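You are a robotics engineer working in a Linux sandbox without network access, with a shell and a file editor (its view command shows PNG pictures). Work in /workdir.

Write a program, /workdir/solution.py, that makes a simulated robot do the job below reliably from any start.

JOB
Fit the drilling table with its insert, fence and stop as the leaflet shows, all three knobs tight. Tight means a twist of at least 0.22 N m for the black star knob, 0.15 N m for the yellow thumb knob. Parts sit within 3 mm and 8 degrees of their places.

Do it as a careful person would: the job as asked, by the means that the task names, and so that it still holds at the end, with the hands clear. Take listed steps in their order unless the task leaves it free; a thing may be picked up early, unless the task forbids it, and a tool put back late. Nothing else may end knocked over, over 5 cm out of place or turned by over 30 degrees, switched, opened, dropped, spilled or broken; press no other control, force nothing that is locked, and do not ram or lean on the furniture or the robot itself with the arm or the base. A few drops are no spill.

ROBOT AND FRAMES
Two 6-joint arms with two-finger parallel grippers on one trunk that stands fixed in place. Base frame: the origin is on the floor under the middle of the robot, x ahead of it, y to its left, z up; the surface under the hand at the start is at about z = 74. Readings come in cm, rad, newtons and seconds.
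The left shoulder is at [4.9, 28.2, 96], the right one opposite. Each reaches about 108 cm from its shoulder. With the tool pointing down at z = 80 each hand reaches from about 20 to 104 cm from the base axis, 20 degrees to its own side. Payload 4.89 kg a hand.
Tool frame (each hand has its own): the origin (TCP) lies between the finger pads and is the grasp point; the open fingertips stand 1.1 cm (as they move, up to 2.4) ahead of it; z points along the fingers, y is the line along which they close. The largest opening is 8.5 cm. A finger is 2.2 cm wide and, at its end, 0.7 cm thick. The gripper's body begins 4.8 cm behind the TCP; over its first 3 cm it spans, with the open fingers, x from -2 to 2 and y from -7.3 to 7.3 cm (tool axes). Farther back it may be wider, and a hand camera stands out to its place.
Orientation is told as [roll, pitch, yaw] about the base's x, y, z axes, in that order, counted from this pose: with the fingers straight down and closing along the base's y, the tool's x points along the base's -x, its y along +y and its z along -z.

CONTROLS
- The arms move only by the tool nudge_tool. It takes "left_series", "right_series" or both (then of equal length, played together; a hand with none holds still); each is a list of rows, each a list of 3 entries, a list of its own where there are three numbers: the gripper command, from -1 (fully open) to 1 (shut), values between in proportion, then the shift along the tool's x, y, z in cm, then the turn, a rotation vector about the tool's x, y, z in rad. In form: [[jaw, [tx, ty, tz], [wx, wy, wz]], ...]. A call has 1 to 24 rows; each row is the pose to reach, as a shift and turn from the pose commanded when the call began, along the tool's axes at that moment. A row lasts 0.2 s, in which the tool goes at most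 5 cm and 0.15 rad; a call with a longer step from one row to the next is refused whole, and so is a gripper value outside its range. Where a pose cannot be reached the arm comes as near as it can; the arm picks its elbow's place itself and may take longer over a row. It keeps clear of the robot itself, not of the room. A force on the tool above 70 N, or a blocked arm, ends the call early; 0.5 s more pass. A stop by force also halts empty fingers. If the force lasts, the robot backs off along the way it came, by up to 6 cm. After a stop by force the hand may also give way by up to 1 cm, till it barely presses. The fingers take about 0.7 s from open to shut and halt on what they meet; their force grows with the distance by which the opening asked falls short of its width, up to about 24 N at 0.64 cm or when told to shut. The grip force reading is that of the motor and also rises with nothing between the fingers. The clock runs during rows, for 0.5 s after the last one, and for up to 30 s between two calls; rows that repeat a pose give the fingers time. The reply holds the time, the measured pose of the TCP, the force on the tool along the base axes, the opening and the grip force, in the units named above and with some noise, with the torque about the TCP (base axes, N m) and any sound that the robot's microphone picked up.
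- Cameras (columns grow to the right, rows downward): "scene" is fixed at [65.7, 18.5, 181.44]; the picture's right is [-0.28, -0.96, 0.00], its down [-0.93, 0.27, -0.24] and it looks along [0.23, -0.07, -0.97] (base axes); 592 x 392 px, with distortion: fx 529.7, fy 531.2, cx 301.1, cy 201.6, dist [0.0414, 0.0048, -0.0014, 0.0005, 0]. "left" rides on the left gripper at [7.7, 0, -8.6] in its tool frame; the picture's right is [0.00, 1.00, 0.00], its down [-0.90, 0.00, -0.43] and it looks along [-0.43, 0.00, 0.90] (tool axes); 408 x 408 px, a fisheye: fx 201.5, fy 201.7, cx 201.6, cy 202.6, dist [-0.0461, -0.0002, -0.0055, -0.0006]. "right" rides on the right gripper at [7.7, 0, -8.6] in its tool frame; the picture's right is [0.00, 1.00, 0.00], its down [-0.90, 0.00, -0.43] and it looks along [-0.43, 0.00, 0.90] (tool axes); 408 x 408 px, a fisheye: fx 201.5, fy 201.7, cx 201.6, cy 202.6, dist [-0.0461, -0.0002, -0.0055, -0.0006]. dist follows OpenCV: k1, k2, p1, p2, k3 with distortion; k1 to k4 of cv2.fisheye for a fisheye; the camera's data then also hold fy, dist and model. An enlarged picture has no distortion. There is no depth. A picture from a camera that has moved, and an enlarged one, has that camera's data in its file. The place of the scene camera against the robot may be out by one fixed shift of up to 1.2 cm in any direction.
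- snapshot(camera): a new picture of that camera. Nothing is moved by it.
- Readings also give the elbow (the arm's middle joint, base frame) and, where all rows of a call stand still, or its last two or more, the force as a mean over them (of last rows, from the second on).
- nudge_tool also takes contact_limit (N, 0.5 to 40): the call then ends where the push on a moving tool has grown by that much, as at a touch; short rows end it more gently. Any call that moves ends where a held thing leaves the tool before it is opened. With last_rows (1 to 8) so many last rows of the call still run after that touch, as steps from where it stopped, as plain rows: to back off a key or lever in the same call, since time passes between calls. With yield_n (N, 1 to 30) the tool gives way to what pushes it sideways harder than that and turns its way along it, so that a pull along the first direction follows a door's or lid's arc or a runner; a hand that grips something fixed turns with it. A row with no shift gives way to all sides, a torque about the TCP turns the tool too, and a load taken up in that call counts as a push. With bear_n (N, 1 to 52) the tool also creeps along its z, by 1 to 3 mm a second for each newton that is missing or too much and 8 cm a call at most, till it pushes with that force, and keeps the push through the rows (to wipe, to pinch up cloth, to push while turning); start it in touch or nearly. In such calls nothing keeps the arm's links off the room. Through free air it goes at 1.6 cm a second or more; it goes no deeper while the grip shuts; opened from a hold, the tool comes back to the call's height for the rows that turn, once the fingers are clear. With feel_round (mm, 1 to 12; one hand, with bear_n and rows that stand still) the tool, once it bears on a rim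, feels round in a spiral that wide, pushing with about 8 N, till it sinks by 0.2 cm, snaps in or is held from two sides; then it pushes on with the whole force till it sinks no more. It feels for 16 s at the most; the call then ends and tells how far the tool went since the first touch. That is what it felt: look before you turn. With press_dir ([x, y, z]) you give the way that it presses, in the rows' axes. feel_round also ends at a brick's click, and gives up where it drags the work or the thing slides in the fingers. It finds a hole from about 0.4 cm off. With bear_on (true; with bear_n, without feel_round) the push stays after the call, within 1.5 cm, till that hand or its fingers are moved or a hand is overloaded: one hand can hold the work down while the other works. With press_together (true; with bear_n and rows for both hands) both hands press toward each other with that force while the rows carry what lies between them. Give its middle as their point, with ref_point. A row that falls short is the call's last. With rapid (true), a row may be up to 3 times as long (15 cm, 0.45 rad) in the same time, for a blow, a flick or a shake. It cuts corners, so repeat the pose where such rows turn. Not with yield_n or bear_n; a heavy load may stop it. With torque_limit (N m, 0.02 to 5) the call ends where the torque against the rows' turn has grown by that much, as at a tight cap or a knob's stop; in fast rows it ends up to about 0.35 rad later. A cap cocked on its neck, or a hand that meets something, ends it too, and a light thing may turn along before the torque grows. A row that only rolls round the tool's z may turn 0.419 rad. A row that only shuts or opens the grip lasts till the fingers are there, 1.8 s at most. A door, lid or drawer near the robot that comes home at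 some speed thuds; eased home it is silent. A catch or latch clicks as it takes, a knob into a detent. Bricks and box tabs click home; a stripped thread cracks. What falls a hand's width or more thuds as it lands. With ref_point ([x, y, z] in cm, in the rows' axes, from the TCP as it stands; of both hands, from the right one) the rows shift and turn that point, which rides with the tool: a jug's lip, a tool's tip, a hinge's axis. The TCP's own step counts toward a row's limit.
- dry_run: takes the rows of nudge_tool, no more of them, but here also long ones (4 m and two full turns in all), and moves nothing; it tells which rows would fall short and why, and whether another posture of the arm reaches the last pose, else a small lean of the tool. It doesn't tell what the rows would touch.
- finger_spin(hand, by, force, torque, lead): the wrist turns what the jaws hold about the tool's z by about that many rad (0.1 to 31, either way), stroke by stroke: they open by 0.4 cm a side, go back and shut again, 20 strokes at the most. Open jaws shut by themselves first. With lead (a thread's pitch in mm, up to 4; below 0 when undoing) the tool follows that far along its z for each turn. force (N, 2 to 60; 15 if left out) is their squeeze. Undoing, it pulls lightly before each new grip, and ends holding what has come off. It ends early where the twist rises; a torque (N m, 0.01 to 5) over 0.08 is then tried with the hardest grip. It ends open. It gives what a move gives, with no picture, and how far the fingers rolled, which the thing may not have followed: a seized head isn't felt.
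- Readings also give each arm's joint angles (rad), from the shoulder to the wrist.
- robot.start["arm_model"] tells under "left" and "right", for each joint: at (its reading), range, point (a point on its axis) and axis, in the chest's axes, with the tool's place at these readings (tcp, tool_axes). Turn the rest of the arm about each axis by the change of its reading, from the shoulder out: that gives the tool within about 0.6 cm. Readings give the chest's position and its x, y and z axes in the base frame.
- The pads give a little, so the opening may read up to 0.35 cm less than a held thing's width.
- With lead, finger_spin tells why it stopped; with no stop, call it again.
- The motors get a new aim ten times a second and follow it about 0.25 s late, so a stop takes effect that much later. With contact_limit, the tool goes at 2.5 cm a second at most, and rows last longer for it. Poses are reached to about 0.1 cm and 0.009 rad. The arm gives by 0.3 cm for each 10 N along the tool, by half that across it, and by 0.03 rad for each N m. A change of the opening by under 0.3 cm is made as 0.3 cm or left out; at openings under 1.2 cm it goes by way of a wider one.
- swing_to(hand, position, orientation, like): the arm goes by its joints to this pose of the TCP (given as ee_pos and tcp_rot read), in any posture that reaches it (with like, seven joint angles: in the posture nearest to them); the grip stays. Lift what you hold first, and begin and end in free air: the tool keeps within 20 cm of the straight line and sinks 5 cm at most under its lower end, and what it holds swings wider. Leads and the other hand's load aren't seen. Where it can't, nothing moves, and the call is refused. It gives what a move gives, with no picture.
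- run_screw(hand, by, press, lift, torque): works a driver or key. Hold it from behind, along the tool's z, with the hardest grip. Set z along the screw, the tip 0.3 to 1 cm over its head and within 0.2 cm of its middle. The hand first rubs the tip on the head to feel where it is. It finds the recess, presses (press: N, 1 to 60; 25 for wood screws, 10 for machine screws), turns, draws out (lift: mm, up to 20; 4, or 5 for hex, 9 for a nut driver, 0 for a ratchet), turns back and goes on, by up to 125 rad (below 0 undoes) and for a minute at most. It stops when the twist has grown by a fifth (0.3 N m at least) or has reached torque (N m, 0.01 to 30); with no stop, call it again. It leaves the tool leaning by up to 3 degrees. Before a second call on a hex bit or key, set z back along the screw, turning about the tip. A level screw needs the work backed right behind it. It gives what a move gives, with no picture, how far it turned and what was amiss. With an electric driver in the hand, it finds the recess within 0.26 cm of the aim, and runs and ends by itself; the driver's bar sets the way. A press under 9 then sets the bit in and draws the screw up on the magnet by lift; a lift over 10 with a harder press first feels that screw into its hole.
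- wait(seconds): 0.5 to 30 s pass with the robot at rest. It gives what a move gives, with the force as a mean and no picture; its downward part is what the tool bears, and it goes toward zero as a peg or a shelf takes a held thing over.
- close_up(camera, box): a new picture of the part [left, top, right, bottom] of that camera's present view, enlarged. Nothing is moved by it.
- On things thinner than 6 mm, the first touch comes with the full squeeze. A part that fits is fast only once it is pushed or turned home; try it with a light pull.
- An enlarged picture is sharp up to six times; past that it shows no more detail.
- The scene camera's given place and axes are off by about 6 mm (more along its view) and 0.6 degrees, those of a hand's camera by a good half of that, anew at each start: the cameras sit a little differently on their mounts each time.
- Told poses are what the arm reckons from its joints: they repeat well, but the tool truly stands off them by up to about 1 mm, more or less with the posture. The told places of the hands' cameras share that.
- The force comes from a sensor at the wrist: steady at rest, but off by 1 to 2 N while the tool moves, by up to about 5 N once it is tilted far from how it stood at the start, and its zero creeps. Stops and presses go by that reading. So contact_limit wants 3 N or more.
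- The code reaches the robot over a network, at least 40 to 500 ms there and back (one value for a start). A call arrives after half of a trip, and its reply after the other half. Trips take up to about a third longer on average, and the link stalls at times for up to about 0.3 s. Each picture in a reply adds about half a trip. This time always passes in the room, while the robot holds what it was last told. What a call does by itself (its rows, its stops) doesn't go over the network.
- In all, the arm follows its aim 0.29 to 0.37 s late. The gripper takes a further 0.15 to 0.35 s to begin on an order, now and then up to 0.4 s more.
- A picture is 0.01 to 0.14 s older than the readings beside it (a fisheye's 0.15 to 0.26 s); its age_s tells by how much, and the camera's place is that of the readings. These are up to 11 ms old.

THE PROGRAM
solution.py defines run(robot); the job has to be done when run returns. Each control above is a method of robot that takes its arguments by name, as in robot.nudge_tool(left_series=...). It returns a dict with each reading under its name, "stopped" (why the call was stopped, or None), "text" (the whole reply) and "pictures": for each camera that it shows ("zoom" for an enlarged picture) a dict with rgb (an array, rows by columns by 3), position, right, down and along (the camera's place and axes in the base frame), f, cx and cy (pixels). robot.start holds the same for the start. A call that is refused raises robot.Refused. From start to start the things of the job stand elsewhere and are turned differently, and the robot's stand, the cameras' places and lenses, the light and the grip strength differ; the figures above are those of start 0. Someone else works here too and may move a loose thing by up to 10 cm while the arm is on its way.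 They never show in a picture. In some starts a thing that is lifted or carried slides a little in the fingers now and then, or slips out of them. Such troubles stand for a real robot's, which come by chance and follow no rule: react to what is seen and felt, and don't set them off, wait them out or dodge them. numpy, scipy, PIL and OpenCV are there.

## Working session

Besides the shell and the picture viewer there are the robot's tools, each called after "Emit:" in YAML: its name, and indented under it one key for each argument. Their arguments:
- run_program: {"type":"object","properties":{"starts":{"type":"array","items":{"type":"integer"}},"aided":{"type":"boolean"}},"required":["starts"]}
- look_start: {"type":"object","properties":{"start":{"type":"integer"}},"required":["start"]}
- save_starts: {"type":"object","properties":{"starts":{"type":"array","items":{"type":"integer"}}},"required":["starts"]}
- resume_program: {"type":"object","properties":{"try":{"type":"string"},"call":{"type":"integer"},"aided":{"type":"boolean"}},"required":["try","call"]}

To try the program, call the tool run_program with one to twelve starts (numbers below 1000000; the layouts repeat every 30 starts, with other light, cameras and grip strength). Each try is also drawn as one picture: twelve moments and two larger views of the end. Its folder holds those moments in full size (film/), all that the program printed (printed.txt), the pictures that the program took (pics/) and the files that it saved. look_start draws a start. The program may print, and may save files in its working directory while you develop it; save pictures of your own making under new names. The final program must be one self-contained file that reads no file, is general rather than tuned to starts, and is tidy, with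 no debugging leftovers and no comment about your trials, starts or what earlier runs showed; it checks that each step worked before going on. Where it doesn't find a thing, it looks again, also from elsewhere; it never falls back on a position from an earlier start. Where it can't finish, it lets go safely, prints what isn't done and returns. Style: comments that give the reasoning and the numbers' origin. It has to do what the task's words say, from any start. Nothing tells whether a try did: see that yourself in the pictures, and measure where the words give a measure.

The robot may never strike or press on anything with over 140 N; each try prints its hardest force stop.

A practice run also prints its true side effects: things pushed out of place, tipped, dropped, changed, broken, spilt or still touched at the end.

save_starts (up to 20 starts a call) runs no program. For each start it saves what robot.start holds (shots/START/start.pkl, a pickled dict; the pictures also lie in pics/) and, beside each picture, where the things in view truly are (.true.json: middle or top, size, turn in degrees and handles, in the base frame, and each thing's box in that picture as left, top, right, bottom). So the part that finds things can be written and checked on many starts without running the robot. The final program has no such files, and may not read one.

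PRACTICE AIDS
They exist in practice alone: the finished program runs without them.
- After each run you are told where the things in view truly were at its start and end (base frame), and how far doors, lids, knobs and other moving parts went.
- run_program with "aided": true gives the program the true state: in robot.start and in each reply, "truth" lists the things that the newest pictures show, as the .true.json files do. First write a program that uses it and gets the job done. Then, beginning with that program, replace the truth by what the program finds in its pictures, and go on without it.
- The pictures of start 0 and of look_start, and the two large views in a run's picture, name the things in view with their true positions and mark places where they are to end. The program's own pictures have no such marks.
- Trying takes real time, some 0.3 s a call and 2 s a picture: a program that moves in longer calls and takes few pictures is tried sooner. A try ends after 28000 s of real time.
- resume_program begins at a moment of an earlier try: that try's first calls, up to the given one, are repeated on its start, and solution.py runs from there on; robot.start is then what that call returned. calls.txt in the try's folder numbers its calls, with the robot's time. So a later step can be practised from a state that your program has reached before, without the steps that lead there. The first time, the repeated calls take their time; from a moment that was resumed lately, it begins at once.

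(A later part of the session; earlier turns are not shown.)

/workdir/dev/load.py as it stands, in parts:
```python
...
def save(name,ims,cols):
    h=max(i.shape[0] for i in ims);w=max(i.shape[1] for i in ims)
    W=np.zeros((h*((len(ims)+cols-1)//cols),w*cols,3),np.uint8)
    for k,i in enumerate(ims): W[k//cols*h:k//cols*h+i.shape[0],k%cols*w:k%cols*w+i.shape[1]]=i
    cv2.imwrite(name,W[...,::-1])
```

```bash
cd /workdir && sed -n 383,452p src/f_job.py; sed -n 36,116p src/d_hand.py; python3 - <<'EOF'
from PIL import Image, ImageDraw
ids=[119,127,131,149,153,161,164,169,173,176,180,183,190,200,203,215,227,230,235,238,242,245,248,255,260,263,264,274,277,290]
W=256
im=Image.new('RGB',(W*6,W*5))
for k,i in enumerate(ids):
    p=Image.open(f'/workdir/runs/045_start27/pics/{i:03d}_zoom.png').convert('RGB').resize((W,W))
    ImageDraw.Draw(p).text((4,4),str(i),fill=(255,0,255))
    im.paste(p,((k%6)*W,(k//6)*W))
im.save('/workdir/sheet_27.png')
EOF
```

```text
    def pick(self, hand, part, grip, lean):
        """Grip a located part and lift it a little."""
        shape, G = part.shape, grip.tool(part.pose, lean)
        log('pick', shape.name, 'yaw %.2f lean %.2f tilt %.2f' % (tool_yaw(G), lean, tilt_of(G) - np.pi))
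        self.measured.clear()
        up, tip = way_up(G), apply(G, (0, 0, fingertip_reach(grip.opening)))
        near = norm(part.extremes - tip, axis=1) < 7
        # The last look is from where the pads' corners, 1.1 cm off their middle, clear the part by 0.8 cm.
        above = ((part.extremes[near] - tip) @ up).max() + 0.8 + 1.1 * abs(G[:3, 0] @ up)
        hand.grip(grip.opening)
        self.travel(hand, shifted(G, above * up))
        view = hand.look(part.middle, shape.radius + 0.7)
        T, matched = refine(shape, part.pose, [view], LEVEL, 0.3, self.others(part))
        log('  pregrasp matched %.2f' % matched)
        if matched < (SURE if shape is FENCE else 0.5):
            raise Retry('the %s has moved' % shape.name)
        self.update(part, T)
        G = grip.tool(T, lean)
        hand.settle_at(shifted(G, above * up), 0.06)
        part.failed_grips.append(grip)
        idle = hand.force[2]
        if hand.feel_to(G) and shape is WASHER:  # lying flat, it is only caught by tips that brush the ground
            hand.press_down(3)
        short = (hand.tool - G)[:3, 3] @ up
        log('  down to', '%.2f' % short)
        if short > grip.spare + 0.15:
            raise Retry('the fingers met something above the %s' % shape.name)
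        hand.grip(SHUT)
        if abs(hand.gap - grip.width) > 0.45:
            raise Retry('the fingers closed to %.1f cm on the %s' % (hand.gap, shape.name))
        part.failed_grips.clear()
        hand.load, hand.held, hand.width = part, inverse(hand.tool) @ T, hand.gap
        hand.rise(1.5, still=3)
        log('  weight %.1f' % (idle - hand.force[2]))
        if idle - hand.force[2] > 7:             # the fence weighs 2.5 N, the table with its parts 12
            hand.rise(-1.5)
            hand.release(0.8)
            raise Retry('the %s is fast to the table' % shape.name)
        self.check_hold(hand)

    def check_hold(self, hand):
        """Look how the load sits in the fingers now: it can slide and swing between the pads."""
        part, axes = hand.load, hand.tool[:3, :3]
        shape, before = part.shape, hand.held
        view, others = hand.look(part.middle, shape.radius + 1.2), self.others(part)
        # One picture tells depth poorly, so the part is taken not to have slid unless it shows.
        T, matched = refine(shape, part.pose, [view], GRIPPED, 0.25, others, axes)
        pivot = pose((0, 0, fingertip_reach(hand.gap) - 1))

        def slipped(slide, swing=0.0):
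            return hand.tool @ pivot @ pose((0, 0, slide), turn((0, swing, 0))) @ inverse(pivot) @ before

        slides, swings = (0, 0.4, 0.8, 1.2), np.linspace(-0.4, 0.4, 17 if shape.large else 7)
        swung = [slipped(*way) for way in product(slides, swings)]
        guesses = [T, *map(slipped, slides[1:]), search(shape, view, swung, 1.2, others, SLIPPED, axes)[0]]
        # Seen face on, a swing can look like a slide; the slide is the likelier.
        slid, better = max((refine(shape, P, [view], SLIPPED, 0.15, others, axes) for P in guesses),
                           key=lambda fit: fit[1] - 0.4 * tilt_of(inverse(T) @ fit[0]))
        change = inverse(T) @ slid
        log('  hold fits %.2f %.2f' % (matched, better), np.round(axes.T @ (slid - T)[:3, 3], 2), np.round(rotvec(slid[:3, :3] @ T[:3, :3].T) @ axes, 3))
        noticeable = norm(change[:3, 3]) > 0.2 or tilt_of(change) > max(0.03, 0.15 / shape.radius)
        if better > matched + (-0.02 if noticeable else 0.1):
            T, matched = slid, better
        hand.held, part.pose = inverse(hand.tool) @ T, T
        log('  hold', shape.name, np.round((hand.held - before)[:3, 3], 2), np.round(rotvec(hand.held[:3, :3] @ before[:3, :3].T), 3), 'matched %.2f' % matched)
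        if matched < 0.45:
            hand.held = before
            hand.play([hand.aim] * 2)            # tells whether it is still there at all
            raise Retry('the %s is not seen well in the fingers' % shape.name)

class Hand:
    def __init__(self, robot, name):
        self.robot, self.name, self.side = robot, name, 1 if name == 'left' else -1
        self.camera, self.opening = Camera(name), OPEN
        self.load, self.held, self.width = None, None, None     # a part, its pose in the tool, its width
        self.read(robot.start)
        self.aim = self.tool                      # rows count from the pose commanded last
        self.pivot = np.array(robot.start['arm_model'][name]['point'][0])
        self.lens = robot.start['pictures'][name]
        self.eye = inverse(self.tool) @ View(self.lens, self.camera).told

    def read(self, reply):
        angles = reply[self.name + '_tcp_rot']
        self.tool = pose(reply[self.name + '_ee_pos'], Rotation.from_euler('xyz', angles).as_matrix() @ DOWN)
        self.gap, self.force = reply[self.name + '_finger_gap'], np.array(reply[self.name + '_force'])
        self.stopped, self.reply = reply['stopped'], reply

    def rows(self, poses):
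        jaw = float(1 - self.opening / 4.25)
        steps = [inverse(self.aim) @ T for T in poses]
        return {self.name + '_series': [[jaw, D[:3, 3].tolist(), rotvec(D[:3, :3]).tolist()] for D in steps]}

    def play(self, poses, **options):
        """Run through the poses; returns whether it got to the end without a stop."""
        for first in range(0, len(poses), 20):
            part = poses[first:first + 20]
            if first:                             # at the end of its reach, the arm may have fallen short
                part[:1] = between(self.aim, part[0], 4.5, 0.14)
            self.read(self.robot.nudge_tool(**self.rows(part), **options))
            miss = inverse(part[-1]) @ self.tool
            miss = np.r_[miss[:3, 3], rotvec(miss[:3, :3])]
            # A free move lands within 0.1 cm and 0.009 rad of its aim, so the reading corrects
            # the aim kept here only in part; after anything else the reading is all there is.
            landed = not self.stopped and norm(miss[:3]) < 0.2 and norm(miss[3:]) < 0.015
            self.aim = part[-1] @ pose(0.3 * miss[:3], turn(0.3 * miss[3:])) if landed else self.tool
            log('    %s t=%.1f' % (self.name, self.reply['t']), np.round(self.tool[:3, 3], 2), 'F', self.force, 'gap', self.gap, (self.stopped or '')[:70], options or '')
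            self.check_load()
            if self.stopped:
                return False
        return True

    def check_load(self):
        part = self.load
        if part is None:
            return
        part.pose = self.tool @ self.held
        if 'left the tool' in (self.stopped or '') or self.gap < self.width - 0.8:
            self.load, part.lost = None, True
            raise Retry('the %s slipped out of the fingers' % part.shape.name)

    def go(self, *targets, step=4.0, still=0, **options):
        """Straight moves through the targets, then as many rows at rest as still says."""
        poses = []
        for A, B in zip((self.aim,) + targets, targets):
            poses += between(A, B, step)
        return self.play(poses + poses[-1:] * still, **options)

    def rise(self, by, **options):
        return self.go(shifted(self.aim, by * UP), **options)

    def feel_to(self, T):
        """Move by short rows, so that a touch ends the move gently; returns whether it touched."""
        return not self.go(T, step=0.15, contact_limit=4)

    def press_down(self, force, **options):
        self.play([self.aim] * 4, bear_n=force, press_dir=(-self.aim[2, :3]).tolist(), **options)

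    def grip(self, opening):
        self.opening = float(np.clip(opening, SHUT, OPEN))
        self.play([self.aim] * 3)

    def release(self, by):
        self.load = None
        self.grip(self.gap + by)

    def spin(self, torque, pitch):
        self.read(self.robot.finger_spin(hand=self.name, by=31, force=15, torque=torque, lead=pitch))
        self.aim, self.opening = self.tool, self.gap
        log('  spin t=%.0f' % self.reply['t'], np.round(self.tool[:3, 3], 2), self.reply['fingers rolled'], self.reply['strokes'], self.stopped)

    def try_twist(self, enough):
```

View /workdir/sheet_27.png

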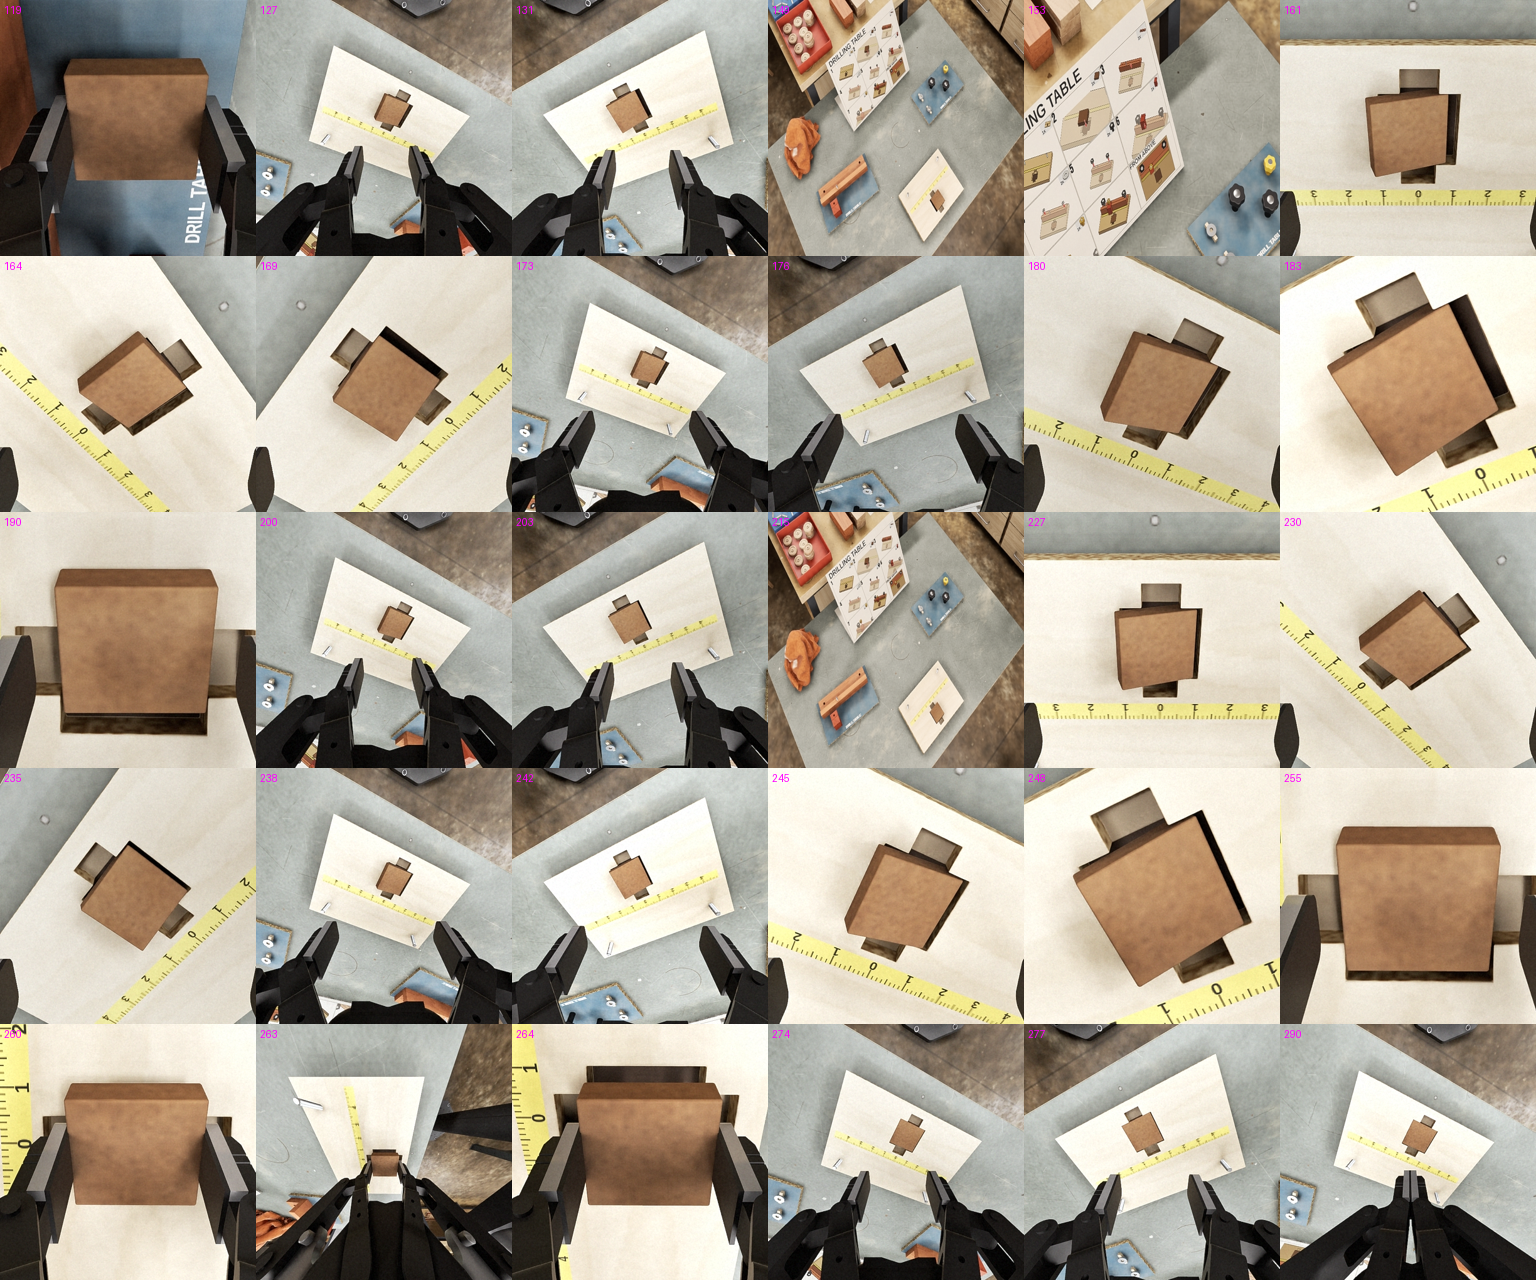

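```bash
cd /workdir && cmp solution.py runs/045_start27/solution.py && echo "solution.py is the tested file"; python3 - <<'EOF'
from PIL import Image, ImageDraw
import glob
im=Image.new('RGB',(400*4,265*3))
for k,s in enumerate(range(20,30)):
    p=Image.open(sorted(glob.glob(f'/workdir/runs/045_start{s}/film/11_*.png'))[0]).convert('RGB').resize((400,265))
    ImageDraw.Draw(p).text((4,4),str(s),fill=(255,0,255))
    im.paste(p,((k%4)*400,(k//4)*265))
im.save('/workdir/sheet_ends.png')
EOF
```

```text
solution.py is the tested file
```

View /workdir/sheet_ends.png

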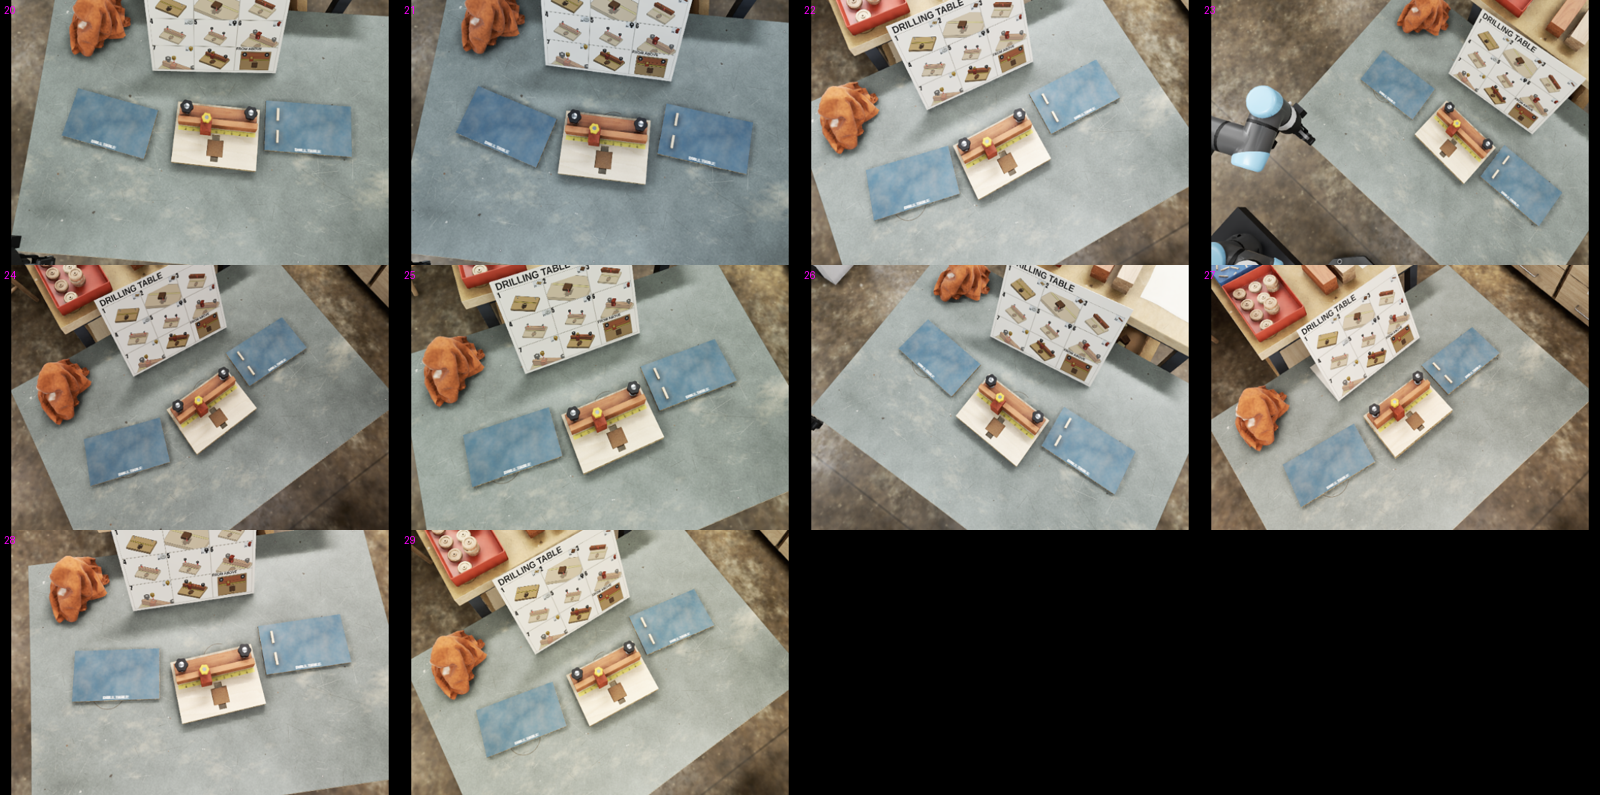

